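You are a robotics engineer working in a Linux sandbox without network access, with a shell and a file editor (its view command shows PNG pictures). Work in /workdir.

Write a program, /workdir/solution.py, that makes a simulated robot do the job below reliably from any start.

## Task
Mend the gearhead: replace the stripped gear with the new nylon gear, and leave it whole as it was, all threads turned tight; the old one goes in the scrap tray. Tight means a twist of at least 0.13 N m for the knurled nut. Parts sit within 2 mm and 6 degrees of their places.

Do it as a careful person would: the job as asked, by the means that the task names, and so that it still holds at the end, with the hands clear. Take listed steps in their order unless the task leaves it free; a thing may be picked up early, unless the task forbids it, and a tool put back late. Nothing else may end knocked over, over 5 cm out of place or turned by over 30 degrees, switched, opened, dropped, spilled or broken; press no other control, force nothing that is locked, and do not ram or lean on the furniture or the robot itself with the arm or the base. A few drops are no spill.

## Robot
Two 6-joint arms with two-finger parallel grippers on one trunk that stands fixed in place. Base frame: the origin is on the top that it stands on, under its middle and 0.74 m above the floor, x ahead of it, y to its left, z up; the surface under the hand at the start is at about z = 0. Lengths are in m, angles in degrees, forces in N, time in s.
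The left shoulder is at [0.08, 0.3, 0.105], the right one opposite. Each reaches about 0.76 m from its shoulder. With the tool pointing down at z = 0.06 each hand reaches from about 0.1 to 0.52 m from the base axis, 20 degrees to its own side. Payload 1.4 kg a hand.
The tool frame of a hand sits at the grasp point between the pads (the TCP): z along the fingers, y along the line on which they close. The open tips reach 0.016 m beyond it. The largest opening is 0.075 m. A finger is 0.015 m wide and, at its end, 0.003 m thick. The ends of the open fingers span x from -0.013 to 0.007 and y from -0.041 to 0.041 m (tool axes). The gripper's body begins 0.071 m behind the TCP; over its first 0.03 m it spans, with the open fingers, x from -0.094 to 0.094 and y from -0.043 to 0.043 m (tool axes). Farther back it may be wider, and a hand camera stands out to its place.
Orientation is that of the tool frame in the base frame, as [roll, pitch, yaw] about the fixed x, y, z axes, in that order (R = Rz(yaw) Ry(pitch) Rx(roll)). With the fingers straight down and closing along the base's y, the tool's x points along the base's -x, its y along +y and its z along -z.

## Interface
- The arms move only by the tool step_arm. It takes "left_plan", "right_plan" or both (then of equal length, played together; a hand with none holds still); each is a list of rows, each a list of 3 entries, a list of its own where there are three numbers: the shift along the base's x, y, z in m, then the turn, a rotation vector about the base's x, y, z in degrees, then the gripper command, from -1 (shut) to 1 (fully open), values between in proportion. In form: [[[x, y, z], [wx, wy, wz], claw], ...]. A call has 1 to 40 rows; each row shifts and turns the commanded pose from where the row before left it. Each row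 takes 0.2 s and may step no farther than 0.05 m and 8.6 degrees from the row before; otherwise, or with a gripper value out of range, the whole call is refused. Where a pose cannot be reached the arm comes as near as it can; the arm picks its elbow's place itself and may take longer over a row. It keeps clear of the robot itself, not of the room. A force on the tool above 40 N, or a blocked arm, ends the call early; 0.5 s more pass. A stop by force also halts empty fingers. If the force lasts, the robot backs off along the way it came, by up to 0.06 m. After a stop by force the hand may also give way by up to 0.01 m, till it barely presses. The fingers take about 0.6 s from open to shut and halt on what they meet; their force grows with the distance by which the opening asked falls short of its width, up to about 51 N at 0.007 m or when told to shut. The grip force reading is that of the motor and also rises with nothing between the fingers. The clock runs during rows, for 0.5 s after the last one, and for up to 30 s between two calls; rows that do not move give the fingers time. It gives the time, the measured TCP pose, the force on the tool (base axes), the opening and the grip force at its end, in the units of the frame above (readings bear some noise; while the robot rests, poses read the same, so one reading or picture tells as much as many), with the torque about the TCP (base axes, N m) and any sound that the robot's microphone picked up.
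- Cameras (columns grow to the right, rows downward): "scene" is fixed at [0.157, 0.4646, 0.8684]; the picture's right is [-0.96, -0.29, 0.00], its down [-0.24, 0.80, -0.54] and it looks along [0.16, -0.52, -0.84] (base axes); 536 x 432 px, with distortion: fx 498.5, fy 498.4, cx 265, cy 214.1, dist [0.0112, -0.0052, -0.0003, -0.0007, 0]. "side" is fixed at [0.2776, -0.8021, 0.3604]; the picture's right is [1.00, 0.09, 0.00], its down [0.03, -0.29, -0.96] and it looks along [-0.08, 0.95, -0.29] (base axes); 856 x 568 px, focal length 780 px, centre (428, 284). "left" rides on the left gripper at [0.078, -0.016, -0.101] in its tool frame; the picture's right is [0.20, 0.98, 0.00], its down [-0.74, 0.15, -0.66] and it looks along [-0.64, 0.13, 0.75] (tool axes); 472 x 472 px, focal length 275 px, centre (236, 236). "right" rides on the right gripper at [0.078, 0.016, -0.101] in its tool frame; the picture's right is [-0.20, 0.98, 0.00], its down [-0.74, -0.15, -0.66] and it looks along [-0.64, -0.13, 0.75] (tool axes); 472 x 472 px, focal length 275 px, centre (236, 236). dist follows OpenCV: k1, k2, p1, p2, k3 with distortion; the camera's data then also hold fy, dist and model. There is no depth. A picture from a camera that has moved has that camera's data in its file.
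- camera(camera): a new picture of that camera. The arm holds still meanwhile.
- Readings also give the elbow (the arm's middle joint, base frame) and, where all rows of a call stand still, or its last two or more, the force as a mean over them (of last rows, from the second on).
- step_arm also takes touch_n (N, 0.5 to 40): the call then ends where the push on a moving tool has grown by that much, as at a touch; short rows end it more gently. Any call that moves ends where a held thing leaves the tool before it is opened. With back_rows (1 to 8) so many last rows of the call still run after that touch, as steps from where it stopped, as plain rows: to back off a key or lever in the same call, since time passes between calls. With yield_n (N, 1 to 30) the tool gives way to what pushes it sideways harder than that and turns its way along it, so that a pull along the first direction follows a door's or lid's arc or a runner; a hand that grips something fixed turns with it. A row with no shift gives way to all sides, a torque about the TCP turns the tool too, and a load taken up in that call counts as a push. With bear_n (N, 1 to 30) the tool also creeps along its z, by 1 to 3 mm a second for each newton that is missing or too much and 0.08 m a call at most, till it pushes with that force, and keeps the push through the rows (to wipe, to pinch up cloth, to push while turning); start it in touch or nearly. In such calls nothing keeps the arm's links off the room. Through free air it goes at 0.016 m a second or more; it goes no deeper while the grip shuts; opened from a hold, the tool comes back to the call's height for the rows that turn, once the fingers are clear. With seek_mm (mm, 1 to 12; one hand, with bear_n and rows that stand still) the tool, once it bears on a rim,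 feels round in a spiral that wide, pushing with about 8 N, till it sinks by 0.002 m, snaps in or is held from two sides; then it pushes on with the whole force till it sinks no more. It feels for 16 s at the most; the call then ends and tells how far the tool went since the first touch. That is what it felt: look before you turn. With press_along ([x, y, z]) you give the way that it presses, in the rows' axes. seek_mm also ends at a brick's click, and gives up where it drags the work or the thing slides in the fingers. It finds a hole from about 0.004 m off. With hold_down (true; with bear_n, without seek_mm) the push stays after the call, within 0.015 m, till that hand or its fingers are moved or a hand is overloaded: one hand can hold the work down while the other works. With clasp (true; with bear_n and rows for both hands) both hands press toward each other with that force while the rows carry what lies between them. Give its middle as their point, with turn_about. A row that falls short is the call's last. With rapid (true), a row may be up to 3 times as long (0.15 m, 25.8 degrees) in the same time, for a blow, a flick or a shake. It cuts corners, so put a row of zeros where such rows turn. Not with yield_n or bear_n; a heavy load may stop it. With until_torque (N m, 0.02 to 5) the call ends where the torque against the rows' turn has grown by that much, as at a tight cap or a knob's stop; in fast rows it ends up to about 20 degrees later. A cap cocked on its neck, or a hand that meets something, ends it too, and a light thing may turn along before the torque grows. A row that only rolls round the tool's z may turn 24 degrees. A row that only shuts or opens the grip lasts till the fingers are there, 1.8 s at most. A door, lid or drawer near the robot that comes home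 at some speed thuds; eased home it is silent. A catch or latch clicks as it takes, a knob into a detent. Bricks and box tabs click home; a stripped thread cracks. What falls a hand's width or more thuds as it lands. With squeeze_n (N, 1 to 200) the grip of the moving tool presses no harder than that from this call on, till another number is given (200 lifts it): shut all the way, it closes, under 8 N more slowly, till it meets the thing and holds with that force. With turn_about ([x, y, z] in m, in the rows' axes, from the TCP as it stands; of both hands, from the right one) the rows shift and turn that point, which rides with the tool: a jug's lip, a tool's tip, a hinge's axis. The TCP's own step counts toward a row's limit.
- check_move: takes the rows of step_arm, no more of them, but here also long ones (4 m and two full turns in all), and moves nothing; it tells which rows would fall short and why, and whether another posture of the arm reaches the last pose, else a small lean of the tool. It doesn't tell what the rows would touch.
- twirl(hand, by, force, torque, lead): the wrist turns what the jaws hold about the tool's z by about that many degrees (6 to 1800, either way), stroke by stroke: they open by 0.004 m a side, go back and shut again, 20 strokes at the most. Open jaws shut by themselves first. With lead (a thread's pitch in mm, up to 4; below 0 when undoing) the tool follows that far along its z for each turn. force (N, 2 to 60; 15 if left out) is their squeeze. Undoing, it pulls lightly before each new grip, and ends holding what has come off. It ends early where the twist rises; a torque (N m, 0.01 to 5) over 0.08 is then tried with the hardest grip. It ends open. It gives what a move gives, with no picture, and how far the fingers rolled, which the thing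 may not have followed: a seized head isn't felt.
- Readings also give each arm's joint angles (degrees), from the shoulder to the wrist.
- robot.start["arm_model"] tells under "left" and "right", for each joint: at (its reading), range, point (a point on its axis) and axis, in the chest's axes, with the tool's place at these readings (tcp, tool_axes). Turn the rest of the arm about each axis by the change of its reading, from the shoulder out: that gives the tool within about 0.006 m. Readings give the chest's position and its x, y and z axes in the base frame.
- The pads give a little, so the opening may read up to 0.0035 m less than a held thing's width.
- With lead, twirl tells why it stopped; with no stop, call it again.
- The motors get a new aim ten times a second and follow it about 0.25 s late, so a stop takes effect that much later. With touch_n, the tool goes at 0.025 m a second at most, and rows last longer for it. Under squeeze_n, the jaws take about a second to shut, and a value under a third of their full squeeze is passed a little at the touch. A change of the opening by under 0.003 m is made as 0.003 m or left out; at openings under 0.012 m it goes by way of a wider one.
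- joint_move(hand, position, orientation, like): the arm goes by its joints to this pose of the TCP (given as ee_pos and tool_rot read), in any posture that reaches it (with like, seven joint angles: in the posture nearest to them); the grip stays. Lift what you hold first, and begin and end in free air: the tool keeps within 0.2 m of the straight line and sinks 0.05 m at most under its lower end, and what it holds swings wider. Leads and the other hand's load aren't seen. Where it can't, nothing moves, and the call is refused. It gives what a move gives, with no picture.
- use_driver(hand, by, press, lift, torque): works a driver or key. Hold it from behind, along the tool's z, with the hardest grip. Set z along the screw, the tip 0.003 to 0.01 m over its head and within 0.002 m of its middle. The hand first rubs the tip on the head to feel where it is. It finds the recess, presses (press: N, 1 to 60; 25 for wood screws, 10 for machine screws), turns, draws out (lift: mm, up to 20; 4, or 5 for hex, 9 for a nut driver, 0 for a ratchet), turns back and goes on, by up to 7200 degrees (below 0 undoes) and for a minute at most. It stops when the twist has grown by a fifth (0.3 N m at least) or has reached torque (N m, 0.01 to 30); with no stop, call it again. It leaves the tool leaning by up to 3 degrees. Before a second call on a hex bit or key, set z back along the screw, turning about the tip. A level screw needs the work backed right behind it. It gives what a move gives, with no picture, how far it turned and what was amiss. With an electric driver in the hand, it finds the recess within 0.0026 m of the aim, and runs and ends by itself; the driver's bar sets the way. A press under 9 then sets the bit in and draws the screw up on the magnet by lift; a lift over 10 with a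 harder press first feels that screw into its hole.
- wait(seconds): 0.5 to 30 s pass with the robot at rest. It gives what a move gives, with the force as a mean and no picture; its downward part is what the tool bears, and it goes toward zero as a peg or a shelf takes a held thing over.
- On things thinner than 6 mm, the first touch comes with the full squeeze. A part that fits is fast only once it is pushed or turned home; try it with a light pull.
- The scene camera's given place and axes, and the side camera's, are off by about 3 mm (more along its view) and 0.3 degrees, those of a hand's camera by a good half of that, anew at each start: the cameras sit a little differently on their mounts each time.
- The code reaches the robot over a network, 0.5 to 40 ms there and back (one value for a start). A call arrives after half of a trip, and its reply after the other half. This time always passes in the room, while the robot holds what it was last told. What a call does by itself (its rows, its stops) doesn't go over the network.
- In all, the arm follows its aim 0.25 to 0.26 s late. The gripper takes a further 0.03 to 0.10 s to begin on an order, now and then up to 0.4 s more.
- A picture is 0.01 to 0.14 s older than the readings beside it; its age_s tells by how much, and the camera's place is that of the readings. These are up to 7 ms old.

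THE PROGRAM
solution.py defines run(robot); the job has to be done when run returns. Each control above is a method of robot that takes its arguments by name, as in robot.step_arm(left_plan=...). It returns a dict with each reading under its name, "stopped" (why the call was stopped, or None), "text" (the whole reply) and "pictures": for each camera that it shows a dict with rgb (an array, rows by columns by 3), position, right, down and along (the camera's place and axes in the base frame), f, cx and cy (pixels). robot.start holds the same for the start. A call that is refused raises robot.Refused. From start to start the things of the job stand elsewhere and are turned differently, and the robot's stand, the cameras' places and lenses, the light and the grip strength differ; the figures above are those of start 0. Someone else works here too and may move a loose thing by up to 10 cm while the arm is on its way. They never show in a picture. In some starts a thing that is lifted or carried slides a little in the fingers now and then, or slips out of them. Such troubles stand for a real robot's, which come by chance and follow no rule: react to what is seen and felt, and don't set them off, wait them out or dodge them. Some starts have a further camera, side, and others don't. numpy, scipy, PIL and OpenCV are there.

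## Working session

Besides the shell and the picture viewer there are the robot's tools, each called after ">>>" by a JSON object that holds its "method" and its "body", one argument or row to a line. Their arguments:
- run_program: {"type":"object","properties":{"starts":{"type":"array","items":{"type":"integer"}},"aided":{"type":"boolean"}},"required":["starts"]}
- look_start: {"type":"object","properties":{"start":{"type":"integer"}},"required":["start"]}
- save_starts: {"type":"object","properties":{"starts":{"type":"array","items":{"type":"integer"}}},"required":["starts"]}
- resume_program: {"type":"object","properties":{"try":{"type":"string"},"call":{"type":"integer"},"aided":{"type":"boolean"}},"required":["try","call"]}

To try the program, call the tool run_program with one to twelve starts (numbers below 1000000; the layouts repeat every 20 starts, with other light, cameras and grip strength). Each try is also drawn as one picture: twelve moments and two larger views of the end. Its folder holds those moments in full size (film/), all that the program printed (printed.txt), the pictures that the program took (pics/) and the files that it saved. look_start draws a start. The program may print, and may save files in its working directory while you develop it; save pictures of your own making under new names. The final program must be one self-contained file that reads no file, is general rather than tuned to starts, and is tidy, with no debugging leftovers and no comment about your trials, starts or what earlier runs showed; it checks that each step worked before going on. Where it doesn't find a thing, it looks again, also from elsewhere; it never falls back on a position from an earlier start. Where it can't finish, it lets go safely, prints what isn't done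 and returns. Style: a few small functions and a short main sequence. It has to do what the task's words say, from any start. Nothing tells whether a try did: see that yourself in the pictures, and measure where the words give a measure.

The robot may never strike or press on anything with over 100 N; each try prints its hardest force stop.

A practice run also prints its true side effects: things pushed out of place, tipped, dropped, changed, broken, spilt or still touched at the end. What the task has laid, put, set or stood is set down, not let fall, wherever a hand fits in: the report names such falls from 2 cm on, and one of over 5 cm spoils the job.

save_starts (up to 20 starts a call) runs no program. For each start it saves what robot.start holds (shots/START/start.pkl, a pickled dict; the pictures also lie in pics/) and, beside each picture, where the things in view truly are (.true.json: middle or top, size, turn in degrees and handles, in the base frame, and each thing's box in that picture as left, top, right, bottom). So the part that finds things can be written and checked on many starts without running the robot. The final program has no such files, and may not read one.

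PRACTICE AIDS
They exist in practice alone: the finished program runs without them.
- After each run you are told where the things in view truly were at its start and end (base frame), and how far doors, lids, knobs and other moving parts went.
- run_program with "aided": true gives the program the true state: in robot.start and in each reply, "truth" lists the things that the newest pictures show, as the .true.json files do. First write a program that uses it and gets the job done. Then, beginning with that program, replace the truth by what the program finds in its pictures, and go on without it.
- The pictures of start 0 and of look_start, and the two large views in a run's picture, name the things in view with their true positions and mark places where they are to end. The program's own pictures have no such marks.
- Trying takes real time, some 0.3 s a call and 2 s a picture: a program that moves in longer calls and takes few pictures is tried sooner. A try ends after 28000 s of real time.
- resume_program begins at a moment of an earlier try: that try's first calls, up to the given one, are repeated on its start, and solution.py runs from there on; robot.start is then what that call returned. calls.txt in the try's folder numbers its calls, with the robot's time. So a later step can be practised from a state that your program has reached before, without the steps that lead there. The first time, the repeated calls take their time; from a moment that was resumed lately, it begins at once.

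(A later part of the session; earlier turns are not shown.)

```bash
cd /workdir; cat dev/c1_geom.py
```

```text
import cv2
import numpy as np
from scipy.spatial.transform import Rotation

MM = 0.001
DEG = np.pi / 180


class Trouble(Exception):
    """A step that did not work out."""


class Mishap(Trouble):
    """A step that went wrong in such a way that it may be tried again."""


# ---------------------------------------------------------------- poses

def turn(vector):
    return cv2.Rodrigues(np.array(vector, float))[0]


def pose(place=(0, 0, 0), axes=None):
    T = np.eye(4)
    T[:3, 3] = place
    if axes is not None:
        T[:3, :3] = axes
    return T


def level(place, yaw=0.0):
    return pose(place, turn([0, 0, yaw]))


def spun(yaw):
    return level((0, 0, 0), yaw)


def down(place, yaw):
    """Tool pose with the fingers straight down and the camera looking toward yaw."""
    return level(place, yaw) @ np.diag([-1.0, 1, -1, 1])


def heading(T):
    """The yaw of a level pose or of a tool that points down."""
    return np.arctan2(*T[1::-1, 0] * np.sign(T[2, 2]))


def nudge(T, step):
    """T shifted by step[:3] and turned about its own origin by step[3:]."""
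    return pose(T[:3, 3] + step[:3], turn(step[3:6]) @ T[:3, :3])


def gap(to, start):
    """The step that nudges start onto to."""
    spin = Rotation.from_matrix(to[:3, :3] @ start[:3, :3].T).as_rotvec()
    return np.r_[to[:3, 3] - start[:3, 3], spin]


def raised(T, height):
    return pose([0, 0, height]) @ T


def at_height(T, z):
    return raised(T, z - T[2, 3])


def apply(T, points):
    return np.asarray(points) @ T[:3, :3].T + T[:3, 3]


def inverse(T):
    return np.linalg.inv(T)


def norm(vector):
    return float(np.linalg.norm(vector))


def wrap(angle, period=2 * np.pi):
    return (angle + period / 2) % period - period / 2


def variants(T, shifts, yaws):
    """T shifted by each combination of shifts along x, y and z, and turned about its own z by each yaw."""
    steps = np.zeros((np.prod([len(shift) for shift in shifts]), 1, 4, 4))
    steps[:, 0, :3, 3] = np.stack(np.meshgrid(*shifts), -1).reshape(-1, 3)
    return (steps + [T @ spun(yaw) for yaw in yaws]).reshape(-1, 4, 4)


def first(pair):
    return pair[0]


def slopes(function, size, step=1e-5):
    """Derivatives at zero of a function of a vector, one column for each entry."""
    base = function(np.zeros(size))
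    return np.stack([(function(e * step) - base) / step for e in np.eye(size)], -1)


def doubt(shift_mm, turn_deg):
    """Covariance of a nudge."""
    return np.diag(np.r_[np.ones(3) * shift_mm * MM, np.ones(3) * turn_deg * DEG] ** 2)


# ---------------------------------------------------------------- outlines
# An outline is an array of pairs: a point on an edge and one a little further along it.
# Closed outlines run anticlockwise.

def line(a, b, step=3 * MM):
    a, b = np.array(a, float), np.array(b, float)
    count = max(2, int(norm(b - a) / step))
    share = (np.arange(count)[:, None] + [0.5, 0.51]) / count
    return a + share[..., None] * (b - a)


def path(corners, step=3 * MM):
    return np.concatenate([line(a, b, step) for a, b in zip(corners, corners[1:])])


def rectangle(x0, x1, y0, y1, z, step=3 * MM):
    return path([(x0, y0, z), (x1, y0, z), (x1, y1, z), (x0, y1, z), (x0, y0, z)], step)


def ring(centre, radius, z, count=16):
    angle = np.arange(count)[:, None] * 2 * np.pi / count + [0, 0.01]
    return np.stack([centre[0] + radius * np.cos(angle), centre[1] + radius * np.sin(angle),
                     np.full_like(angle, z)], -1)


def post(centre, radius, z0, z1, eye):
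    """The two flanks of an upright cylinder, seen from eye."""
    aside = (eye[:2] - centre)[::-1] * [1, -1] * radius / norm(eye[:2] - centre)
    return np.concatenate([line([*foot, z0], [*foot, z1], 6 * MM) for foot in (centre - aside, centre + aside)])


def teeth(count, z):
    """The flanks and gaps of a gear with a tooth toward x."""
    root, tip = (0.75 * count + np.array([-1.7, 1.35])) * MM
    tooth = np.concatenate([line((root, s * 1.44 * MM, z), (tip, s * 0.6 * MM, z)) for s in (-1, 1)])
    gaps = apply(spun(np.pi / count), ring((0, 0), root, z, count))
    return np.concatenate([gaps] + [apply(spun(k * 2 * np.pi / count), tooth) for k in range(count)])


def normals(pairs):
    along = pairs[..., 1, :2] - pairs[..., 0, :2]
    return along[..., ::-1] * [1, -1] / (np.linalg.norm(along, axis=-1, keepdims=True) + 1e-12)


def block(centre, half_x, half_y, z0, z1):
    x, y = centre[:2]
    return np.array([[x - half_x, y - half_y, z0], [x + half_x, y + half_y, z1]])


def corners(box):
    return np.stack(np.meshgrid(*box.T), -1).reshape(-1, 3)


class Shape:
    """A thing's edges, and the blocks that may hide them."""

    def __init__(self, edges, blocks=()):
        self.pairs = np.concatenate(edges)
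        self.blocks = np.reshape(blocks, (-1, 2, 3))

    def shown(self, eye):
        points = self.pairs[:, 0]
        reach = (self.blocks[None] - points[:, None, None]) / (eye - points + 1e-9)[:, None, None]
        enter, leave = reach.min(2).max(2), reach.max(2).min(2)
        return ~((leave > np.maximum(enter, 0) + 0.003) & (enter < 1)).any(1)


# ---------------------------------------------------------------- pictures

def sample(image, pixels):
    pixels = np.asarray(pixels, np.float32)
    return cv2.remap(image, pixels[..., 0], pixels[..., 1], cv2.INTER_LINEAR,
                     borderMode=cv2.BORDER_REPLICATE)


class View:
    """A picture with the pose of its camera."""

    def __init__(self, picture):
        self.rgb = picture["rgb"]
        self.image = cv2.GaussianBlur(self.rgb.astype(np.float32), (0, 0), 0.6)
        axes = np.transpose([picture["right"], picture["down"], picture["along"]])
        self.pose = pose(picture["position"], Rotation.from_matrix(axes).as_matrix())
        self.focal = np.array([picture["f"], picture.get("fy", picture["f"])])
        self.centre = np.array([picture["cx"], picture["cy"]]) - 0.5
        self.lens = picture.get("dist")
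        self.blocked = np.ones(self.rgb.shape[:2], np.float32)
        self.blocked[3:-3, 3:-3] = 0

    def project(self, points, camera=None):
        camera = self.pose if camera is None else camera
        local = (points - camera[:3, 3]) @ camera[:3, :3]
        flat = local[..., :2] / np.maximum(local[..., 2:], 1e-3)
        if self.lens is not None:
            k1, k2, p1, p2, k3 = self.lens
            r2 = np.minimum((flat ** 2).sum(-1, keepdims=True), 1)
            skew = 2 * (flat @ [p2, p1])[..., None]
            flat = flat * (1 + r2 * (k1 + r2 * (k2 + r2 * k3)) + skew) + r2 * [p2, p1]
        return flat * self.focal + self.centre

    def free(self, pixels):
        return sample(self.blocked, pixels[None])[0] < 0.5

    def without(self, hulls):
        """A copy in which the things inside these hulls are masked."""
        view = object.__new__(View)
        view.__dict__.update(self.__dict__, blocked=self.blocked.copy())
        for points in hulls:
            points = points[(points - self.pose[:3, 3]) @ self.pose[:3, 2] > 0.01]
            if len(points):
                outline = cv2.convexHull(np.int32(self.project(points).round()))
                cv2.fillPoly(view.blocked, [outline], 1)
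                cv2.polylines(view.blocked, [outline], True, 1, 3)
        return view

    def mask(self, colour):
        """Pixels of a colour, told by their hue and brightness against the green mat's."""
        light = np.log(cv2.GaussianBlur(self.image, (0, 0), 0.6) + 6)
        tone = np.dstack([light[..., [0, 2]] - light[..., [1]], light[..., 0]])
        mat = tone[(tone[..., :2].sum(2) < -0.27) & (tone[..., :2].max(2) < 0)]
        red, blue, bright = np.moveaxis(tone - (np.median(mat, 0) if len(mat) else [-0.23, -0.23, 4.7]), 2, 0)
        other = (red + blue > 0.17) | (np.abs(red - blue) > 0.15)
        return np.float32({"blue": (blue - red > 0.07) & (blue > 0.14), "red": red > 0.6, "other": other,
                           "pale": other & (bright > 0.2), "dark": other & (bright < 0.4)}[colour])

    def edges(self, pixels, across, span):
        """Offset to the best edge across each pixel, and its weight."""
        steps = np.arange(-span - 1, span + 1.01, 0.5)
        probes = pixels[:, None] + steps[:, None] * across[:, None]
        along = (across[:, ::-1] * [1, -1])[:, None]
        profile = sum(sample(self.image, probes + k * along) for k in (-1, 0, 1)) / 3
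        slope = np.linalg.norm(profile[:, 2:] - profile[:, :-2], axis=2)
        before, here, after, steps = slope[:, :-2], slope[:, 1:-1], slope[:, 2:], steps[2:-2]
        score = np.sqrt(here) * (here >= np.maximum(before, after)) * np.exp(-0.5 * (steps / span) ** 2)
        best = np.arange(len(pixels)), score.argmax(1)
        bend = np.minimum(before[best] - 2 * here[best] + after[best], -1e-6)
        offset = steps[best[1]] + 0.25 * (before[best] - after[best]) / bend
        # What is too bright for the camera looks larger than it is.
        glare = [sample(self.image, (pixels + (offset + side)[:, None] * across)[None])[0].min(1) > 246 for side in (-2, 2)]
        offset += 0.5 * (1.0 * glare[1] - glare[0])
        found = (score[best] > 0) & (here[best] > 5)
        return np.where(found, offset, 0), np.where(found, np.minimum(here[best] / 20, 1), 0)

    def agreement(self, outlines, blur):
        """How well each of some drawn outlines lies on edges of its own direction."""
        gx, gy = (cv2.Sobel(self.image, cv2.CV_32F, *order) / 8 for order in ((1, 0), (0, 1)))
        xx, xy, yy = (gx * gx).sum(2), (gx * gy).sum(2), (gy * gy).sum(2)
        field = np.dstack([xx - yy, 2 * xy]) * ((1 - self.blocked) / (xx + yy + 100))[..., None]
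        found = sample(cv2.GaussianBlur(field, (0, 0), blur), outlines[:, :, 0])
        nx, ny = np.moveaxis(normals(outlines), 2, 0)
        return (found[..., 0] * (nx * nx - ny * ny) + found[..., 1] * 2 * nx * ny).sum(1)

    def best_shift(self, pairs, reach):
        """The shift in pixels that lays a drawn outline best on the picture."""
        shifts = np.mgrid[-reach:reach + 1:2, -reach:reach + 1:2].reshape(2, -1).T
        return shifts[self.agreement(pairs + shifts[:, None, None], 2).argmax()] if len(pairs) else np.zeros(2)

    def measure(self, shape, guesses, spread, keep=5, spans=(2, 1.5, 1.5)):
        """The fit of a shape from the best of many guesses at its pose."""
        points = np.einsum("gij,pkj->gpki", guesses[:, :3, :3], shape.pairs, optimize=True)
        outlines = self.project(points + guesses[:, None, None, :3, 3])
        fits = []
        for T in guesses[np.argsort(-self.agreement(outlines, 0.6))[:keep]]:
            shown = shape.shown(apply(inverse(T), self.pose[:3, 3]))
            fit = Fit(self, lambda x: self.project(apply(nudge(T, x), shape.pairs)), lambda x: shown, spread, spans)
            fit.pose = nudge(T, fit.x)
            fits.append(fit)
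        return max(fits, key=lambda fit: fit.count * fit.share)

    def register(self, shape, frame, spread):
        """The fit of the camera's own pose to a shape that stands at frame."""
        points, axes = apply(frame, shape.pairs), self.pose[:3, :3]

        def draw(x):
            return self.project(points, nudge(self.pose, x))

        def shown(x):
            return shape.shown(apply(inverse(frame), self.pose[:3, 3] + x[:3]))

        fits = [Fit(self, draw, shown, spread, spans) for spans in ((3, 2, 1.5, 1.5), (7, 5, 3, 2, 1.5, 1.5))]
        for roll in np.arange(-6, 7, 2) * DEG if spread[3, 3] > DEG ** 2 else ():
            guess = np.r_[0, 0, 0, axes[:, 2] * roll]
            pairs = draw(guess)
            shift = self.best_shift(pairs[shown(guess) & self.free(pairs[:, 0])], 56) / self.focal
            guess[3:] += 0.85 * axes @ [shift[1], -shift[0], 0]
            fits.append(Fit(self, draw, shown, spread, (10, 8, 6, 4, 3, 2, 1.5, 1.5), guess))
        return max(fits, key=lambda fit: fit.count * fit.share)

    def search(self, kind, near, reach):
        """Where a thing of this kind fills a patch of its colour best: a score up to 1 and the pose."""
        steps = np.arange(-reach, reach, kind.margin * 0.7)
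        places = np.stack(np.meshgrid(steps, steps, [0]), -1).reshape(-1, 3) + near
        layers = np.dstack([self.mask(kind.colour), 1 - self.blocked])
        core = np.linalg.norm(kind.rim[:, 0, :2], axis=1).min() - kind.margin

        def cover(points):
            """The shares of points that are in sight, and of those that have the colour."""
            parts = np.array_split(self.project(points), len(points) // 30000 + 1)
            colour, sight = np.moveaxis(np.concatenate([sample(layers, part) for part in parts]), 2, 0)
            return sight.mean(1), (colour * sight).sum(1) / (sight.sum(1) + 0.01)

        places = places[cover(places[:, None] + ring((0, 0), core, kind.rim[0, 0, 2], 8)[:, 0])[1] > 0.5]
        best = 0, None
        for yaw in kind.yaws if len(places) else ():
            rim = apply(spun(yaw), kind.rim)
            edge, out = places[:, None] + rim[:, 0], np.pad(normals(rim), ((0, 0), (0, 1)))
            outside = edge + kind.margin * out
            outside[((self.pose[:3, 3] - edge) * out).sum(2) > 0, 2] = near[2]
            (seen, filled), (seen_round, spilt) = cover(edge - kind.margin * out), cover(outside)
            score = (filled - spilt) * np.minimum(np.minimum(seen, 1.3 * seen_round) / 0.6, 1)
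            if score.max() > best[0]:
                best = score.max(), level(places[score > score.max() - 0.01][:9].mean(0), yaw)
        return best


class Fit:
    """Parameters that lay an outline on a picture's edges.

    draw(x) gives the outline in pixels, shown(x) the samples in sight, and
    spread is the covariance of x about zero before the picture is seen.
    """

    def __init__(self, view, draw, shown, spread, spans, guess=None):
        root = np.linalg.cholesky(spread)
        x = np.zeros(len(root)) if guess is None else np.array(guess, float)
        for span in spans:
            pairs = draw(x)
            pixels, across = pairs[:, 0], normals(pairs)
            offset, weight = view.edges(pixels, across, span)
            seen = shown(x) & view.free(pixels)
            J = slopes(lambda d: (draw(x + d)[:, 0] * across).sum(1), len(x), 1e-6) @ root
            step = np.zeros(len(x))
            for scale in np.array([0.8, 0.55, 0.4, 0.3, 0.25, 0.25]) * span:
                trust = 0.5 * seen * weight / (1 + ((offset - J @ step) / scale) ** 2) ** 2
                H = J.T @ (J * trust[:, None]) + np.eye(len(x))
                step = np.linalg.solve(H, J.T @ (trust * offset) - np.linalg.solve(root, x))
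            x = x + root @ step
        self.x, self.spread = x, root @ np.linalg.inv(H) @ root.T
        self.pixels, self.seen = pixels, seen
        self.hit = seen & (weight > 0) & (np.abs(offset - J @ step) < 0.7)
        self.count = int(self.hit.sum())
        self.share = self.count / max(seen.sum(), 1)
```

```bash
cd /workdir; cat dev/c2_arm.py
```

```text
# ---------------------------------------------------------------- the arms

OPEN = 75 * MM
SLACK = 10 * MM
TIP = 16 * MM
TRAVEL = 0.125
FINGER = np.array([(6.31, 16.92, -34.01), (6.14, 7.54, -11.16), (6.09, 2.64, 16.28),
                   (5.18, 0.12, 16.40), (-6.34, -0.07, 15.44), (-33.6, 0.97, -15.68)]) * MM
JOINTS = [0, 1, 3, 4, 5, 6]
PITCH, ROLL = 3, 5
PLAY = np.array([0.125, 0, 0, 0.09, 0.08, 0.06]) * DEG
DRIFT = np.array([0.08, 0.06, 0.06, 0.12, 0.12, 0.2]) * DEG
CREEP = np.repeat([0.02, 0.06], 3)
UP = np.eye(6)[2]
STILL = "still"


class Chain:
    """The arm's geometry as its motors read it."""

    def __init__(self, start, side):
        model, chest = start["arm_model"][side], np.array(start["chest position"])
        self.zero = np.array(model["at"])[JOINTS] * DEG
        self.limits = np.array(model["range"])[JOINTS] * DEG
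        self.points = np.array(model["point"])[JOINTS] + chest
        self.axes = np.array(model["axis"])[JOINTS]
        self.tool = pose(model["tcp"] + chest, Rotation.from_matrix(np.transpose(model["tool_axes"])).as_matrix())

    def forward(self, angles):
        """The tool's pose and its derivatives by the joints."""
        T, axes, points = np.eye(4), [], []
        for axis, point, angle in zip(self.axes, self.points, angles - self.zero):
            axes.append(T[:3, :3] @ axis)
            points.append(apply(T, point))
            R = turn(axis * angle)
            T = T @ pose(point - R @ point, R)
        T = T @ self.tool
        return T, np.vstack([np.cross(axes, T[:3, 3] - points).T, np.transpose(axes)])

    def solve(self, T):
        """Joint angles for a tool pose that points about down; None if it is too far off."""
        bearing = np.arctan2(*(T[:3, 3] - self.points[0])[1::-1])
        angles = np.array([0, 15, 105, 60, 90, 0]) * DEG
        angles[[0, ROLL]] = [bearing, wrap(heading(T) - bearing)] * np.sign(self.axes[[0, ROLL], 2])
        for _ in range(40):
            now, J = self.forward(angles)
            miss = gap(T, now)
            if np.abs(miss).max() < 2e-6:
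                return angles
            step = np.linalg.solve(J.T @ J + 1e-6 * np.eye(6), J.T @ miss)
            angles = angles + step * min(1, 0.4 / np.abs(step).max())
        return None


class Arm:
    """One arm. It learns from its camera how far its true pose lies from its readings."""

    def __init__(self, robot, side):
        self.robot, self.side, self.reply = robot, side, robot.start
        self.chain = Chain(robot.start, side)
        self.foot = self.chain.points[0]
        self.base = ring(self.foot, 0.052, 0.16)[:, 0]
        self.aim, self.jaws, self.load, self.stops = self.reading(), OPEN, None, []
        self.angles = self.motors()
        # Errors of the six joints, of the arm's foot (shift, turn) and of the tool's place.
        self.error = np.zeros(15)
        self.spread = np.diag(np.repeat([0.015, 0.035, 0.014, 0.01, 0.0005], 3) ** 2)
        self.looked_at, self.fixes = self.angles, 0
        self.mount = inverse(self.aim) @ View(robot.start["pictures"][side]).pose

    def read(self, name):
        return self.reply[f"{self.side}_{name}"]

    def reading(self):
        return pose(self.read("ee_pos"), Rotation.from_euler("xyz", self.read("tool_rot"), True).as_matrix())

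    def motors(self):
        exact = self.chain.solve(self.reading())
        return np.array(self.read("joint angles"))[JOINTS] * DEG if exact is None else exact

    def within_play(self, angles):
        motors = self.motors()
        return np.clip(angles, motors - PLAY, motors + PLAY)

    def model(self, angles, error):
        T = self.chain.forward(angles + error[:6])[0] @ pose(error[12:])
        return nudge(pose(self.foot), error[6:12]) @ pose(-self.foot) @ T

    def pose(self):
        """Where the tool truly is."""
        return self.model(self.angles, self.error)

    def lag(self):
        """The step from the tool to where it is told to be."""
        return gap(self.aim, self.chain.forward(self.angles)[0])

    def miss(self, T):
        """The step from the tool to a true pose."""
        return gap(self.aim_for(T), self.chain.forward(self.angles)[0])

    def bearing(self, place):
        return np.arctan2(place[1] - self.foot[1], place[0] - self.foot[0])

    def roll(self, T):
        return wrap(heading(T) - self.bearing(T[:3, 3]))

    def facing(self, place, roll=0.0):
        return down(place, self.bearing(place) + roll)

    def angles_for(self, T):
        """The joint readings that put the tool truly at T, and the outward lean that this takes."""
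        foot = nudge(pose(self.foot), self.error[6:12]) @ pose(-self.foot)
        axis, lean = turn([0, 0, self.bearing(T[:3, 3])]) @ [0, -1, 0], 0.0
        low, high = (self.chain.limits + [DEG, -DEG]).T
        for _ in range(12):
            angles = self.chain.solve(inverse(foot) @ nudge(T, np.r_[0, 0, 0, axis * lean]) @ pose(-self.error[12:]))
            if angles is not None:
                angles = angles - self.error[:6]
                if angles[PITCH] < high[PITCH]:
                    return (angles, lean) if (low < angles).all() and (angles < high).all() else (None, np.inf)
            lean += 8 * DEG if angles is None else 0.5 * (angles[PITCH] - high[PITCH]) + 0.2 * DEG
        return None, np.inf

    def lean(self, *poses):
        return max(self.angles_for(T)[1] for T in poses)

    def stops_near(self, T):
        """How often the hand was stopped at about this place and heading."""
        return sum(norm(gap(T, stop)[:2]) < 0.04 and abs(wrap(heading(T) - heading(stop))) < 40 * DEG for stop in self.stops)

    def aim_for(self, T):
        angles = self.angles_for(T)[0]
        if angles is None:
            raise Trouble(f"the {self.side} hand cannot reach {T[:3, 3].round(3)}")
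        return self.chain.forward(angles)[0]

    def play(self, rows, **options):
        """Runs rows, each a step of the aim and an opening of the jaws."""
        plan = [[step[:3].tolist(), (step[3:] / DEG).tolist(), float(np.clip(2 * jaws / OPEN - 1, -1, 1))]
                for step, jaws in rows]
        self.reply = self.robot.step_arm(**{f"{self.side}_plan": plan}, **options)
        self.angles = self.within_play(self.angles)
        for step, self.jaws in rows:
            self.aim = nudge(self.aim, step)
        stopped = self.reply["stopped"] or any("out of reach" in key for key in self.reply)
        if stopped:
            self.aim = self.reading()
        if self.load is not None and not self.holds(self.load.kind):
            raise Mishap(f"the {self.load.name} has slipped from the fingers")
        if stopped:
            self.stops.append(self.pose())
            raise Mishap(f"the {self.side} hand was stopped on its way")

    def holds(self, kind):
        return abs(self.read("opening") - kind.width) < 4 * MM

    def move(self, *items, lead=np.zeros(6), pace=0.045, spin=8.3 * DEG, **options):
        """Goes through items: true poses, which the aim passes by lead, openings of the jaws and STILL."""
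        rows, last, jaws = [], self.aim, self.jaws
        for item in items:
            if isinstance(item, np.ndarray):
                aim = nudge(self.aim_for(item), lead)
                whole, last = gap(aim, last), aim
                count = int(max(norm(whole[:3]) / pace, norm(whole[3:]) / spin)) + 1
                rows += [(whole / count, jaws)] * count
            else:
                jaws = jaws if item is STILL else item
                rows.append((np.zeros(6), jaws))
        for start in range(0, len(rows), 40):
            self.play(rows[start:start + 40], **options)

    def shift(self, step, rows=1):
        self.play([(np.asarray(step) / rows, self.jaws)] * rows)

    def settle(self, T, within=0.7 * MM, tries=4):
        """Creeps onto T against the friction of the joints. Tells whether it was there already."""
        for count in range(tries):
            miss = self.miss(T)
            if norm(miss[:3] * [1, 1, 0.4]) < within and norm(miss[3:]) < 0.8 * DEG:
                return count == 0
            self.shift(0.75 * np.clip(miss, -CREEP, CREEP))
        return False

    def sink(self, T, pace, push=0.011):
        """Creeps straight down to T. Where it meets something that bears the push, it eases off and tells so."""
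        lead = self.lag()
        while self.miss(T)[2] < -0.5 * MM:
            if self.lag()[2] < lead[2] - push:
                self.shift(0.7 * (lead - self.lag()))
                return False
            self.shift(0.6 * np.clip(self.miss(T), -CREEP / 8, CREEP / 8) * [1, 1, 0, 1, 1, 1] - pace * UP)
        return True

    def pull(self):
        """Pulls lightly upward. Tells whether what is held came along; if not, eases off again."""
        height = self.pose()[2, 3]
        self.shift(0.014 * UP, 2)
        note("pull", (self.pose()[2, 3] - height) * 1000)
        if self.pose()[2, 3] > height + 0.0025:
            return True
        self.shift(-0.014 * UP)
        return False

    def way(self, start, end, step=0.04, spin=7 * DEG):
        """Poses from start to end; the wrist rolls the way that its range allows."""
        rolls = [self.roll(start), self.roll(end)]
        tilts = [gap(T, down(T[:3, 3], heading(T))) for T in (start, end)]
        shift, swing = end[:3, 3] - start[:3, 3], wrap(self.bearing(end[:3, 3]) - self.bearing(start[:3, 3]))
        count = int(max(norm(shift) / step, abs(rolls[1] - rolls[0] + swing) / spin)) + 1
        return [nudge(self.facing(start[:3, 3] + s * shift, rolls[0] + s * (rolls[1] - rolls[0])),
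                      tilts[0] + s * (tilts[1] - tilts[0])) for s in np.arange(1, count + 1) / count]

    def travel(self, T, jaws=STILL):
        """Rises, sets the jaws, and goes at a safe height to the pose above T."""
        here = self.pose()
        above = at_height(here, max(TRAVEL, here[2, 3]))
        if self.load is None:
            self.swing(*self.way(here, above), jaws, *self.way(above, at_height(T, TRAVEL), 0.05, 20 * DEG))
        else:
            self.move(*self.way(here, above), jaws, *self.way(above, at_height(T, TRAVEL)))

    def swing(self, *items, **options):
        self.move(*items, pace=0.07, spin=25 * DEG, rapid=True, **options)

    def fingers(self, sign):
        return FINGER * [1, sign, 1] + [0, sign * self.read("opening") / 2, 0]

    def look(self):
        """A picture from the hand, with the gripper masked."""
        view = View(self.robot.camera(camera=self.side)["pictures"][self.side])
        for sign in (-1, 1):
            points = view.project(self.fingers(sign), self.mount)
            flanks = points[[-1, 0]] + 8 * (points[[-1, 0]] - points[[-2, 1]])
            outline = np.int32(np.vstack([points, flanks]))
            cv2.fillPoly(view.blocked, [outline], 1)
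            cv2.polylines(view.blocked, [outline], True, 1, 5)
        view.blocked[int(view.project(np.array([0, 0, -0.055]), self.mount)[1]):] = 1
        view.pose = self.pose() @ self.mount
        return view

    def find_mount(self):
        """Measures the camera's place on the hand from the open fingers."""
        view = View(self.robot.camera(camera=self.side)["pictures"][self.side])
        outline = np.concatenate([path(self.fingers(sign), 1.5 * MM) for sign in (-1, 1)])
        shift = view.best_shift(view.project(outline, self.mount), 12)
        guess = np.r_[-self.mount[:3, :2] @ (shift / view.focal) * 0.13, 0, 0, 0]
        fit = Fit(view, lambda x: view.project(outline, nudge(self.mount, x)), lambda x: True,
                  doubt(3, 0.12), (6, 4, 3, 2, 1.5, 1.5), guess)
        note("mount", view, fit)
        if fit.share > 0.7:
            self.mount = nudge(self.mount, fit.x)
        return fit.share > 0.7

    def locate(self, view, frame, shape):
        """Corrects the arm's errors from a picture of a known shape that stands at frame."""
        def camera(error):
            return self.model(self.angles, error) @ self.mount

        travel = np.minimum(np.abs(self.angles - self.looked_at) / (10 * DEG), 1)
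        drift = np.diag(np.r_[((0.3 + travel) * DRIFT) ** 2 + 0.6 * PLAY ** 2, np.zeros(9)])
        H = slopes(lambda d: gap(camera(self.error + d), view.pose), 15)
        spreads = [self.spread + drift, self.spread + 25 * drift]
        fits = [view.register(shape, frame, H @ spread @ H.T) for spread in spreads]
        jolted = int(fits[1].count > 1.15 * fits[0].count)
        spread, fit = spreads[jolted], fits[jolted]
        note("locate", view, fit, "JOLTED" * jolted, fits[1 - jolted].count)
        if fit.share < 0.55 or fit.count < 40:
            return False
        prior = H @ spread @ H.T
        gain = spread @ H.T @ np.linalg.inv(prior)
        error = self.error + gain @ fit.x
        for _ in range(3):
            error += gain @ gap(nudge(view.pose, fit.x), camera(error))
        # Most of a joint's correction is where it lies within its play.
        angles = self.within_play(self.angles + 0.7 * (error - self.error)[:6])
        error[:6] -= angles - self.angles
        self.error, self.spread = error, spread - gain @ (prior - fit.spread) @ gain.T
        self.angles = self.looked_at = angles
        self.fixes += 1
        return True
```

```bash
cd /workdir; cat dev/c3_model.py dev/c4_bench.py dev/c5_nut.py
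```

```text
# ---------------------------------------------------------------- the things
# The gearhead's frame lies on the bench under the middle of its cover, the output shaft toward -y.
# A part's frame lies in the middle of its underside.

AXIS = np.zeros(2)
STUDS = [np.array([x * 19.5, y * 59]) * MM for y in (-1, 1) for x in (-1, 1)]
SHAFT, MIDDLE, INPUT = np.array([[0, -29.8], [0, 0.6], [0, 29.6]]) * MM
BASE_TOP, COVER_TOP = 24 * MM, 53 * MM
FIXTURE = [block(AXIS, 0.0445, 0.1047, 0, 0.009), block(AXIS, 0.0175, 0.092, 0, 0.022),
           block(AXIS, 0.029, 0.068, 0, 0.066), block(SHAFT, 0.005, 0.005, 0, 0.077)]
PINION = 12
TRAY_FLOOR = 4 * MM
ANY_WAY = np.arange(0, 360, 15) * DEG


class Kind:
    """What a thing looks like and how it is held.

    rim is the border of its patch of colour, and turns are the yaws in which its edges look different.
    The fingers shut to width with the tool at hold from the thing's frame, heading toward one of grips.
    It is free of its pins when it has risen by entry.
    """

    def __init__(self, edges, rim, colour, turns=(0,), width=0.0, hold=(0, 0, 0), grips=ANY_WAY, entry=0.0, teeth=0):
        self.shape, self.rim, self.colour, self.turns = Shape(edges), rim, colour, turns
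        self.width, self.hold, self.grips, self.entry, self.teeth = width, hold, grips, entry, teeth
        reach = np.linalg.norm(rim[:, 0, :2], axis=1)
        self.round = np.ptp(reach) < MM
        self.margin = min(0.25 * reach.min(), 6 * MM)
        self.likely = 0.35 if colour == "red" else 0.68
        self.yaws = [0] if self.round else np.arange(0, 180, 5) * DEG
        self.hull = np.vstack([self.shape.pairs[:, 0], rim[:, 0], rim[:, 0] * [1, 1, 0]])

    def held(self, grip):
        """The thing's pose in the tool's frame."""
        return inverse(spun(grip) @ down(self.hold, 0))


class Part:
    """A thing of the job: fitted at its seat, loose at its pose, or held at hold in a hand."""

    def __init__(self, name, kind, seat=None, fitted=True):
        self.name, self.kind, self.seat, self.fitted = name, kind, seat, fitted
        self.pose, self.hold, self.gripped = seat if fitted else None, None, None

    def has_slid(self):
        slide = gap(self.hold, self.gripped)
        return norm(slide[:3]) > 1.5 * MM or norm(slide[3:5]) > 3 * DEG

    def hull(self):
        return apply(self.pose, self.kind.hull)


def cover_edges(z):
    edges = [rectangle(-0.0121, 0.0121, -0.0081, 0.0422, z + 0.0002)]
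    for s in (-1, 1):
        edges += [line((s * 0.029, -0.046, z), (s * 0.029, 0.046, z)),
                  line((-0.009, s * 0.068, z), (0.009, s * 0.068, z))]
    return edges


def nut_edges(centre, z):
    return [ring(centre, 0.0092, z + 0.013, 27), ring(centre, 0.003, z + 0.013, 10)]


def cluster(colour, height):
    """A gear wheel with a pinion on top."""
    return Kind([teeth(26, 0.0057), teeth(PINION, height), ring(AXIS, 0.003, height, 10)],
                ring(AXIS, 0.0195, 0.006, 20), colour, np.arange(-90, 90, 2) * DEG, 0.0195, (0, 0, 0.023),
                np.arange(15, 360, 30) * DEG, 0.016, 26)


NUT = Kind(nut_edges(AXIS, 0), ring(AXIS, 0.0092, 0.013), "other", width=0.0175, hold=(0, 0, 0.0215), entry=0.006)
COVER = Kind(cover_edges(0.029) + [ring(stud, 0.0035, 0.029, 10) for stud in STUDS],
             rectangle(-0.029, 0.029, -0.068, 0.068, 0.029, 0.012), "blue",
             np.add.outer([0, 180], np.arange(-4, 5, 2)).ravel() * DEG, 0.057, (-0.018, 0, 0.028),
             np.array([90, -90]) * DEG, 0.035)
NEW_GEAR, OLD_GEAR, BRASS_GEAR = cluster("pale", 0.0148), cluster("dark", 0.0148), cluster("other", 0.0128)
OUTPUT_GEAR = Kind([apply(spun(np.pi / 28), teeth(28, 0.0207)), ring(AXIS, 0.0038, 0.052, 10)],
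                   ring(AXIS, 0.021, 0.021, 20), "other", np.arange(-6, 7, 2) * DEG, 0.0075, (0, 0, 0.042),
                   entry=0.0115, teeth=28)
TRAY = Kind([rectangle(-0.065, 0.065, -0.05, 0.05, 0.035)], rectangle(-0.065, 0.065, -0.05, 0.05, 0.035, 0.012), "red")


def gearhead_shape(eye, nuts, covered, geared):
    """The gearhead's edges with these nuts on, with or without its cover and its output gear."""
    edges = [rectangle(-0.0445, 0.0445, -0.1047, 0.1047, 0.0053)]
    blocks = [block(AXIS, 0.0282, 0.067, 0, (COVER_TOP if covered else BASE_TOP) - 0.0005),
              block(AXIS, 0.016, 0.091, 0, 0.017)]
    for s in (-1, 1):
        edges.append(path([(-0.0174, s * 0.07, 0.0177), (-0.0174, s * 0.0916, 0.0177),
                           (0.0174, s * 0.0916, 0.0177), (0.0174, s * 0.07, 0.0177)]))
    if covered:
        edges += cover_edges(COVER_TOP)
    else:
        edges += [post(stud, 0.003, 0.027, 0.056, eye) for stud in STUDS]
        edges += [line((s * 0.0287, -0.058, BASE_TOP), (s * 0.0287, 0.058, BASE_TOP), 4 * MM) for s in (-1, 1)]
        edges += [line((-0.02, s * 0.0675, BASE_TOP), (0.02, s * 0.0675, BASE_TOP)) for s in (-1, 1)]
        edges += [ring(MIDDLE, 0.0023, 0.0473, 10), ring(INPUT, 0.0023, 0.0404, 10)]
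        blocks += [block(INPUT, 0.019, 0.019, 0, 0.03), block(MIDDLE, 0.019, 0.019, 0, 0.037)]
    if geared:
        edges.append(ring(SHAFT, 0.0038, 0.0765, 10))
        blocks += [block(SHAFT, 0.004, 0.004, 0, 0.076), block(SHAFT, 0.02, 0.02, 0, 0.045)]
    else:
        edges.append(ring(SHAFT, 0.005, 0.0244))
    for stud in nuts:
        edges += nut_edges(stud, COVER_TOP)
        blocks.append(block(stud, 0.009, 0.009, 0, 0.065))
    return Shape(edges, blocks)


def find_gearhead(view, tilt=0.01):
    """How well the gearhead shows in a picture whose camera may be off by tilt degrees, and its frame."""
    score, cover = view.search(COVER, np.array([0.3, 0, BASE_TOP]), 0.3)
    if score < 0.3:
        return 0, None
    guesses = np.array([at_height(cover, 0) @ level((x * MM, y * MM, 0), flip)
                        for flip in (0, np.pi) for x in (-3, 3) for y in range(-30, 31, 6)])
    fit = view.measure(gearhead_shape(None, STUDS, True, True), guesses, doubt([10, 10, 2 * tilt], [tilt, tilt, 5]),
                       len(guesses), (4, 3, 2, 1.5, 1.5))
    note("gearhead", view, fit, score)
    return fit.share * (fit.count > 80), level(fit.pose[:3, 3] * [1, 1, 0], heading(fit.pose))


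# ---------------------------------------------------------------- the bench

CELL = 4 * MM


def hand_points(T, jaws, bearing):
    """Points on the outside of the fingers, the gripper's body, its camera and the wrist."""
    fingers = [(x, side * (jaws / 2 + thick), TIP - rise) for rise in np.arange(0, 0.075, 0.008) for side in (-1, 1)
               for x, thick in ((0.007, 0.003 + 0.3 * rise), (-rise / 2, 0.003 + 0.2 * rise),
                                (-0.007 - max(rise, 1.6 * rise - 0.025), 0.003))]
    body = [(x, y, -0.071) for x in np.arange(-0.1, 0.11, 0.02) for y in (-0.045, 0, 0.045)]
    wrist = apply(level(apply(T, [-0.044, 0, -0.14]), bearing), [(0.11, y, 0) for y in (-0.035, 0, 0.035)])
    return np.vstack([apply(T, fingers + body), wrist])


class Bench:
    """A map of where the mat is bare."""

    def __init__(self):
        self.corner = np.array([-0.1, -0.6])
        self.places = np.stack(np.meshgrid(np.arange(200), np.arange(300), [0]), -1)[:, :, 0] * CELL
        self.places[..., :2] += self.corner
        self.bare = np.zeros(self.places.shape[:2], bool)

    def cells(self, points):
        index = ((points[..., :2] - self.corner) / CELL).round().astype(np.int32)
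        return np.clip(index, 0, np.array(self.bare.shape[::-1]) - 1)

    def patch(self, points):
        return cv2.fillPoly(np.zeros(self.bare.shape, np.uint8), [cv2.convexHull(self.cells(points))], 1) > 0

    def see(self, view):
        """Takes in a picture, and gives the cells where it shows something other than mat."""
        other, blocked = np.moveaxis(sample(np.dstack([view.mask("other"), view.blocked]), view.project(self.places)), 2, 0)
        shown = (blocked < 0.1) & (np.linalg.norm(self.places - view.pose[:3, 3], axis=2) < 2.2 * view.pose[2, 3])
        self.bare |= shown & (other < 0.5)
        return shown & (other >= 0.5)

    def heights(self, hulls, skip=None):
        """How high things stand; what is not known may rise steeply from its edge."""
        known = np.zeros(self.bare.shape, np.float32)
        for hull in hulls:
            known = np.maximum(known, self.patch(hull) * np.float32(hull[:, 2].max()))
        near = known > 0 if skip is None else (known > 0) | self.patch(skip)
        unknown = ~self.bare & (cv2.dilate(np.uint8(near), np.ones((5, 5))) == 0)
        depth = cv2.distanceTransform(np.uint8(unknown), cv2.DIST_L2, 3) * CELL
        return np.maximum(known, np.minimum(3 * depth, 0.01 + 2 * depth))

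    def room(self, heights, arm, T, jaws):
        """How far the hand at T stays above what stands round it."""
        points = hand_points(T, jaws, arm.bearing(T[:3, 3]))
        below = cv2.dilate(heights, np.ones((3, 3)))[tuple(self.cells(points).T[::-1])]
        return np.where(below > 0, points[:, 2] - below, 1).min()

    def spots(self, heights, kind, yaw, near, margin):
        """Poses in which a thing has bare mat all round it, the nearest first."""
        rim = self.cells(apply(level(np.r_[self.corner + 25 * CELL, 0], yaw), kind.rim[:, 0]))
        taken = cv2.dilate(np.uint8(heights > 0), cv2.fillPoly(np.zeros((51, 51), np.uint8), [rim], 1))
        places = self.places[::2, ::2][cv2.distanceTransform(1 - taken, cv2.DIST_L2, 3)[::2, ::2] * CELL > margin]
        return [level(place, yaw) for place in places[np.argsort(np.linalg.norm(places - near, axis=1))]]


# ---------------------------------------------------------------- the nuts

SPAN = 116 * DEG
LEAD = 1 * MM / (2 * np.pi)
THREAD = 2060 * DEG
# The wrist winds up by one degree for about 0.1 N m.
SNUG, FIRM, TIGHT = np.array([0.7, 1.5, 2.1]) * DEG


class Wrench:
    """A hand that turns a nut, which stands at place, stroke by stroke."""

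    def __init__(self, arm, place):
        self.arm, self.place, self.hold = arm, np.array(place), NUT.held(0)
        self.low, self.high = (sign * next((span for span in SPAN - np.arange(0, 60, 4) * DEG
                                            if arm.lean(self.tool(sign * span)) < 10 * DEG), 0) for sign in (-1, 1))
        self.roll, self.lead, self.turned = 0.0, np.zeros(6), 0.0

    def tool(self, roll):
        return level(self.place, self.arm.bearing(self.place) + roll) @ inverse(self.hold)

    def arc(self, roll):
        start, self.roll = self.roll, roll
        return [self.tool(angle) for angle in np.linspace(start, roll, int(abs(roll - start) / (22 * DEG)) + 2)[1:]]

    def regrip(self, roll):
        """Opens the fingers and rolls back round the nut."""
        self.hold = NUT.held(0)
        self.arm.swing(NUT.width + SLACK, *self.arc(roll), lead=self.lead)
        self.lead[:3] += 0.6 * self.arm.miss(self.tool(roll))[:3]

    def turn(self, roll):
        """Turns the nut with the hardest grip. Gives the angle by which the wrist is wound up."""
        by = roll - self.roll
        self.place[2] += LEAD * by
        self.turned += abs(by)
        self.arm.swing(*[0.0][:int(self.arm.jaws > 0)], *self.arc(roll), lead=self.lead)
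        note("turn", (self.turned / DEG, self.arm.lag()[5] / DEG, self.arm.miss(self.tool(roll))[:3] * 1000, self.lead[:3] * 1000))
        if not self.arm.holds(NUT):
            raise Mishap("the fingers have come off a nut")
        return self.arm.lag()[5] * np.sign(by)

    def undo(self):
        """Turns the nut till a light pull lifts it."""
        self.arm.settle(self.tool(self.low), 1.2 * MM, 2)
        self.roll, self.lead[:3] = self.low, self.arm.lag()[:3]
        while self.turned < 1.6 * THREAD:
            self.turn(self.high)
            if self.arm.pull():
                return
            self.regrip(self.low)
        raise Mishap("a nut does not come off")

    def start(self, nut):
        """Presses the held nut on its stud and turns it once. Tells whether the thread has taken it."""
        self.hold, self.roll, self.turned = nut.hold, self.high, 0.0
        self.place[:2] = (self.arm.pose() @ nut.hold)[:2, 3]
        self.place[2] = nut.seat[2, 3] + NUT.entry
        self.arm.sink(raised(self.tool(self.high), -0.004), 1.5 * MM, 0.007)
        note("on stud", (gap(self.arm.pose() @ nut.hold, nut.seat)[:3] * 1000,))
        self.lead[:3] = self.arm.lag()[:3] - 0.003 * UP[:3]
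        self.turn(self.low)
        self.lead[2] += 0.004
        self.arm.shift(0.004 * UP)
        self.place[:2] = nut.seat[:2, 3]
        return not self.arm.pull()

    def tighten(self):
        """Runs the nut down, and turns it on in small steps till the wrist is wound up enough."""
        while self.turned + self.high - self.low < 0.85 * THREAD:
            self.regrip(self.high)
            self.turn(self.low)
        twists, bearing = [], 0.0
        twist = most = 0.0
        while twist < TIGHT and bearing < 50 * DEG and self.turned < 1.6 * THREAD:
            if self.roll < self.low + 4 * DEG:
                self.regrip(self.high)
            step = min(np.clip(12 * (TIGHT - twist), 4 * DEG, 20 * DEG), self.roll - self.low)
            twists.append(self.turn(self.roll - step))
            twist = twists[-1] - min(np.median(twists[:8]), DEG)
            most, bearing = max(most, twist), (bearing + step) * (twist > SNUG)
        self.arm.shift(-self.arm.lag() * [0, 0, 0, 0, 0, 0.7])
        self.arm.move(NUT.width + SLACK, raised(self.arm.pose(), 0.025), lead=self.lead)
        note("tight", (self.turned / DEG, most / DEG))
        if most < FIRM:
            raise Mishap("a nut does not get tight")
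```

```bash
cd /workdir; sed -n 1,260p dev/c6_job.py
```

```text
# ---------------------------------------------------------------- the job

TRUNK = [ring(AXIS, radius, top)[:, 0] for radius, top in ((0.052, 0.05), (0.035, 0.1), (0.018, 0.2))]
TRIES = [level((0, 0, 0))] * 2 + [level(apply(spun(k * 2.4), [radius * MM, 0, 0]), turned * DEG) for k, (radius, turned)
                                  in enumerate([(0.9, 0), (0.9, 0), (0.9, 0), (0, 1), (0, -1), (1.8, 0), (1.8, 0), (1.8, 0)])]


def steps(reach, step):
    return np.arange(-int(reach / step), int(reach / step) + 1) * step


class Job:
    def __init__(self, robot):
        self.robot, self.bench, self.frame = robot, Bench(), None
        self.arms = [Arm(robot, side) for side in ("right", "left")]
        self.resting, self.active = set(), self.arms[0]

    # ------------------------------------------------------------ looking

    def rest(self, arm):
        if arm not in self.resting:
            arm.travel(arm.facing(arm.foot + [0.2, 0.1 * arm.foot[1], 0]))
            self.resting.add(arm)

    def use(self, arm):
        for other in self.arms:
            if other is not arm:
                self.rest(other)
        self.resting.discard(arm)
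        self.active = arm
        return arm

    def overviews(self):
        for arm in self.arms:
            self.rest(arm)
        for name in ("scene", "side"):
            if name in self.robot.start["pictures"]:
                yield View(self.robot.camera(camera=name)["pictures"][name])

    def lay_out(self):
        def seat(centre, z):
            return self.frame @ pose([*centre, z])

        self.nuts = [Part("nut", NUT, seat(stud, COVER_TOP)) for stud in STUDS]
        self.cover = Part("cover", COVER, seat(AXIS, BASE_TOP))
        self.output = Part("output gear", OUTPUT_GEAR, seat(SHAFT, 0.0245))
        self.old_gear = Part("stripped gear", OLD_GEAR, seat(MIDDLE, 0.0315))
        self.new_gear = Part("new gear", NEW_GEAR, seat(MIDDLE, 0.0315), False)
        self.brass = Part("brass gear", BRASS_GEAR, seat(INPUT, 0.0245))
        self.tray = Part("scrap tray", TRAY, None, False)
        self.parts = [*self.nuts, self.cover, self.output, self.old_gear, self.new_gear, self.brass, self.tray]

    def survey(self):
        """Finds the gearhead, the new gear and the scrap tray."""
        views = [View(self.robot.start["pictures"]["scene"]), *self.overviews()]
        for arm in self.arms:
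            if not any(arm.find_mount() or arm.shift(0.02 * UP) for _ in range(3)):
                raise Trouble(f"the {arm.side} hand's camera does not show its fingers")
        self.find_frame(views)
        self.lay_out()
        for view in views:
            self.bench.see(view)
        for arm in self.arms[::-1]:
            views += self.take_bearings(arm)
        for part in self.new_gear, self.tray:
            score, found = max((self.search(view, part, self.frame, 0.5) for view in views), key=first)
            note("survey", (part.name, score, found[:3, 3] * 1000 if score else 0))
            part.pose = found if score > part.kind.likely else next(self.hunt(part))

    def stand(self, arm, roll=0.0):
        """Takes a hand to where it has the gearhead in sight."""
        reach = (self.frame[:3, 3] - arm.foot) * [1, 1, 0]
        self.use(arm).travel(arm.facing(arm.foot + reach * min(1, 0.41 / norm(reach)), roll))

    def find_frame(self, views):
        """Finds the gearhead, with the hands if need be, and makes sure from close by which way round it stands."""
        share, frame = max(map(find_gearhead, views), key=first)
        for arm in self.arms:
            if share < 0.55:
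                self.use(arm).travel(arm.facing([0.22, 0.2 * arm.foot[1], 0]))
                share, frame = find_gearhead(arm.look(), 3)
        if share < 0.55:
            raise Trouble("the gearhead is not in sight")
        self.frame, arm = frame, self.arms[1]
        self.stand(arm)
        view, shape = arm.look(), gearhead_shape(None, STUDS, True, True)
        self.frame = max(frame, frame @ spun(np.pi), key=lambda T: view.register(shape, T, doubt(15, 2.5)).count)
        note("flip", ([view.register(shape, T, doubt(15, 2.5)).count for T in (frame, frame @ spun(np.pi))],))

    def take_bearings(self, arm):
        """Learns a hand's errors from pictures of the gearhead, and gives these pictures."""
        views = []
        for roll in np.array([0, 80, -80, -40, 40, 0]) * DEG:
            self.stand(arm, roll)
            if self.sight(arm):
                views.append(self.view)
            if len(views) == 3:
                return views
        raise Trouble(f"the {arm.side} hand cannot make out the gearhead")

    def hulls(self, skip=None):
        """The things on the bench whose places are known."""
        loose = [part for part in self.parts if part.pose is not None and not part.fitted and part is not skip]
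        return [apply(self.frame, corners(box)) for box in FIXTURE] + [part.hull() for part in loose]

    def heights(self, part):
        return self.bench.heights(self.hulls(part) + TRUNK + [arm.base for arm in self.arms], None if part.pose is None else part.hull())

    def search(self, view, part, near, reach):
        return view.without(self.hulls(part)).search(part.kind, near[:3, 3] * [1, 1, 0], reach)

    def sight(self, arm):
        """Looks with a hand, and measures what it holds and where it is. Tells whether the gearhead showed."""
        view = arm.look()
        if arm.load is not None:
            self.check_hold(arm, view)
            view = view.without([apply(view.pose @ inverse(arm.mount) @ arm.load.hold, arm.load.kind.hull)])
        nuts = [stud for stud, nut in zip(STUDS, self.nuts) if nut.fitted]
        shape = gearhead_shape(apply(inverse(self.frame), view.pose[:3, 3]), nuts, self.cover.fitted, self.output.fitted)
        located = arm.locate(view, self.frame, shape)
        view.pose, self.view = arm.pose() @ arm.mount, view
        self.taken = self.bench.see(view) if arm.fixes else np.zeros_like(self.bench.bare)
        note("at", apply(inverse(self.frame), arm.pose()[:3, 3]) * 1000)
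        return located

    def check_hold(self, arm, view):
        """Measures how the held part sits in the fingers."""
        part, view = arm.load, view.without([])
        view.pose = arm.mount
        turns = [yaw for yaw in part.kind.turns if abs(yaw) < 9 * DEG]
        spread = doubt([2, 0.5, 0.5], [0.7, 1.5, 2 * (len(turns) > 1) + 0.01])
        near = variants(part.hold, (steps(0.002, 0.6 * MM), [0], [0]), turns)
        fit = view.measure(part.kind.shape, near, spread)
        note("hold", view, fit, fit.pose[:3, 3] * 1000, fit.pose[:2, 2] / DEG)
        if fit.share < 0.48:
            wide = [variants(nudge(part.hold, [0, 0, 0, 0, tilt, 0]), (steps(0.01, MM), [0], steps(0.008, 4 * MM) + 0.004), turns)
                    for tilt in steps(21 * DEG, 7 * DEG)]
            slid = view.measure(part.kind.shape, np.concatenate(wide), spread + doubt([0, 0, 2], [0, 3, 0]), 10)
            note("slid", view, slid, slid.pose[:3, 3] * 1000, slid.pose[:2, 2] / DEG)
            fit = slid if slid.count > 1.25 * fit.count else fit
        if fit.share > 0.48 and fit.count > 11:
            part.hold = fit.pose

    def measure(self, part, near, reach):
        """Looks for the edges of a part that stands about at near in the newest picture."""
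        kind, grid = part.kind, steps(reach, 0.7 * MM if part.kind.round else 1.5 * MM)
        fit = self.view.measure(kind.shape, variants(near, (grid, grid, [0]), kind.turns),
                                doubt([2, 2, 0.7], [0.3, 0.3, 2 * (len(kind.turns) > 1) + 0.01]))
        note(part.name, self.view, fit, fit.pose[:3, 3] * 1000, heading(fit.pose) / DEG)
        if fit.share > 0.65 and fit.count > 0.35 * len(kind.shape.pairs):
            return level(fit.pose[:3, 3], heading(fit.pose))
        return None

    def spot(self, part):
        """Looks for a loose part in the newest picture, near where it was. Tells whether it showed."""
        for reach in 0.015, 0.13:
            score, found = self.search(self.view, part, part.pose, reach)
            note("search", (part.name, reach, score))
            if score > 0.55 and part is not self.tray:
                found = self.measure(part, found @ spun(heading(part.pose) * part.kind.round), 0.003)
            if score > 0.55 and found is not None:
                part.pose = found
                return True
        return False

    def lookouts(self, part, near):
        """Pictures from the fixed cameras, and then from the hands wherever they have room."""
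        for view in self.overviews():
            yield view
        stands = [(arm, arm.facing(apply(level(arm.foot * [1, 1, 0], bearing * np.sign(arm.foot[1])), [radius, 0, TRAVEL]), roll))
                  for arm in self.arms for bearing in np.array([-70, -35, 0, 35]) * DEG
                  for radius, roll in ((0.35, 0), (0.25, 1.2), (0.25, -1.2))]
        for arm, stand in sorted(stands, key=lambda pair: norm((pair[1] - near)[:2, 3])):
            if self.bench.room(self.heights(part), arm, stand, OPEN) > 0.01:
                self.use(arm).travel(stand, OPEN)
                self.sight(arm)
                yield self.view

    def hunt(self, part):
        """Gives the likely poses of a lost part, from more and more pictures."""
        near = self.frame if part.pose is None else part.pose
        for view in self.lookouts(part, near):
            for reach in 0.13, 0.5:
                score, found = self.search(view, part, near, reach)
                note("hunt", (part.name, reach, score))
                if score > part.kind.likely:
                    yield found
                    break
        raise Trouble(f"the {part.name} is not to be found")

    # ------------------------------------------------------------ carrying

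    def holds(self, arm, part):
        """The ways to hold a part in which this hand's wrist can bring it to its seat."""
        holds = [part.kind.held(grip) for grip in part.kind.grips]
        return [hold for hold in holds if part.kind.round or abs(arm.roll(part.seat @ inverse(hold))) < SPAN]

    def grasp(self, arm, part, T, holds=None, heights=None):
        """The best tool pose for a part that stands on the bench at T, with its cost."""
        heights, best = self.heights(part) if heights is None else heights, (np.inf, None)
        for hold in holds or self.holds(arm, part):
            tool = T @ inverse(hold)
            tight = max(0, 0.01 - self.bench.room(heights, arm, tool, part.kind.width + SLACK + 4 * MM))
            cost = tight / (2 * MM) + 0.2 * abs(arm.roll(tool)) + 4 * arm.stops_near(tool)
            if cost < best[0] and tight < 0.06:
                best = min(best, (cost + arm.lean(raised(tool, 0.02)) / (2 * DEG), tool), key=first)
        return best

    def take(self, arm, part, tool):
        """Comes down round a part and shuts the fingers."""
        arm.move(raised(tool, 0.004), lead=arm.lag(), pace=0.012)
        arm.settle(tool, MM, 3)
        arm.move(0.0, STILL)
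        if not arm.holds(part.kind):
            raise Mishap(f"the {part.name} is not in the fingers")
        hold = inverse(arm.pose()) @ part.pose
        hold[1, 3] = 0
        if not part.fitted:
            self.bench.bare |= self.bench.patch(part.hull())
        self.have(arm, part, hold)

    def have(self, arm, part, hold):
        """Notes how a part sits in the fingers that have just shut on it."""
        arm.load, part.hold, part.pose, part.fitted = part, hold, None, False
        self.check_hold(arm, arm.look())
        part.gripped = part.hold

    def release(self, arm, height=0.0):
        """Opens the fingers; the part stays where it stands."""
        part, arm.load = arm.load, None
        T = arm.pose() @ part.hold
        part.pose = at_height(level(T[:3, 3], heading(T)), height)
        arm.move(min(OPEN, part.kind.width + SLACK), raised(arm.pose(), 0.03), lead=arm.lag(), pace=0.015)

    def set_down(self, arm, tool, height=0.0):
        """Lowers the held part till it stands, and lets go."""
        arm.move(raised(tool, 0.008), lead=arm.lag(), pace=0.025)
        arm.sink(raised(tool, -0.012), 3 * MM, 0.006)
        note("set down", (arm.pose()[2, 3] - tool[2, 3]) * 1000)
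        self.release(arm, height)

    def turned_holds(self, part):
        return [part.hold @ spun(yaw) for yaw in (ANY_WAY if part.kind.round else (0, np.pi))]

    def free_spot(self, arm, taker):
        """A place on bare mat for the held part: on this hand's side, or where the taker's can have it, too."""
        part, hands = arm.load, {arm, taker or arm}
        heights, near = self.heights(part), self.frame[:3, 3] + [-0.05, 0.4 * sum(hand.foot[1] for hand in hands), 0]
        for margin, inner, outer in (0.026, 0.22, 0.39), (0.02, 0.18, 0.41), (0.014, 0.16, 0.44):
            for spot in self.bench.spots(heights, part.kind, heading(self.frame), near, margin):
                if all(inner < norm((spot[:3, 3] - hand.foot)[:2]) < outer for hand in hands):
                    cost, tool = self.grasp(arm, part, spot, self.turned_holds(part), heights)
                    if cost < 1 and (taker is None or self.grasp(taker, part, tool @ part.hold, None, heights)[0] < 1):
                        return tool @ part.hold
        raise Trouble(f"there is no room for the {part.name}")

    def park(self, arm, taker=None):
        """Stands the held part on the mat, at a spot that still looks bare from close by."""
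```

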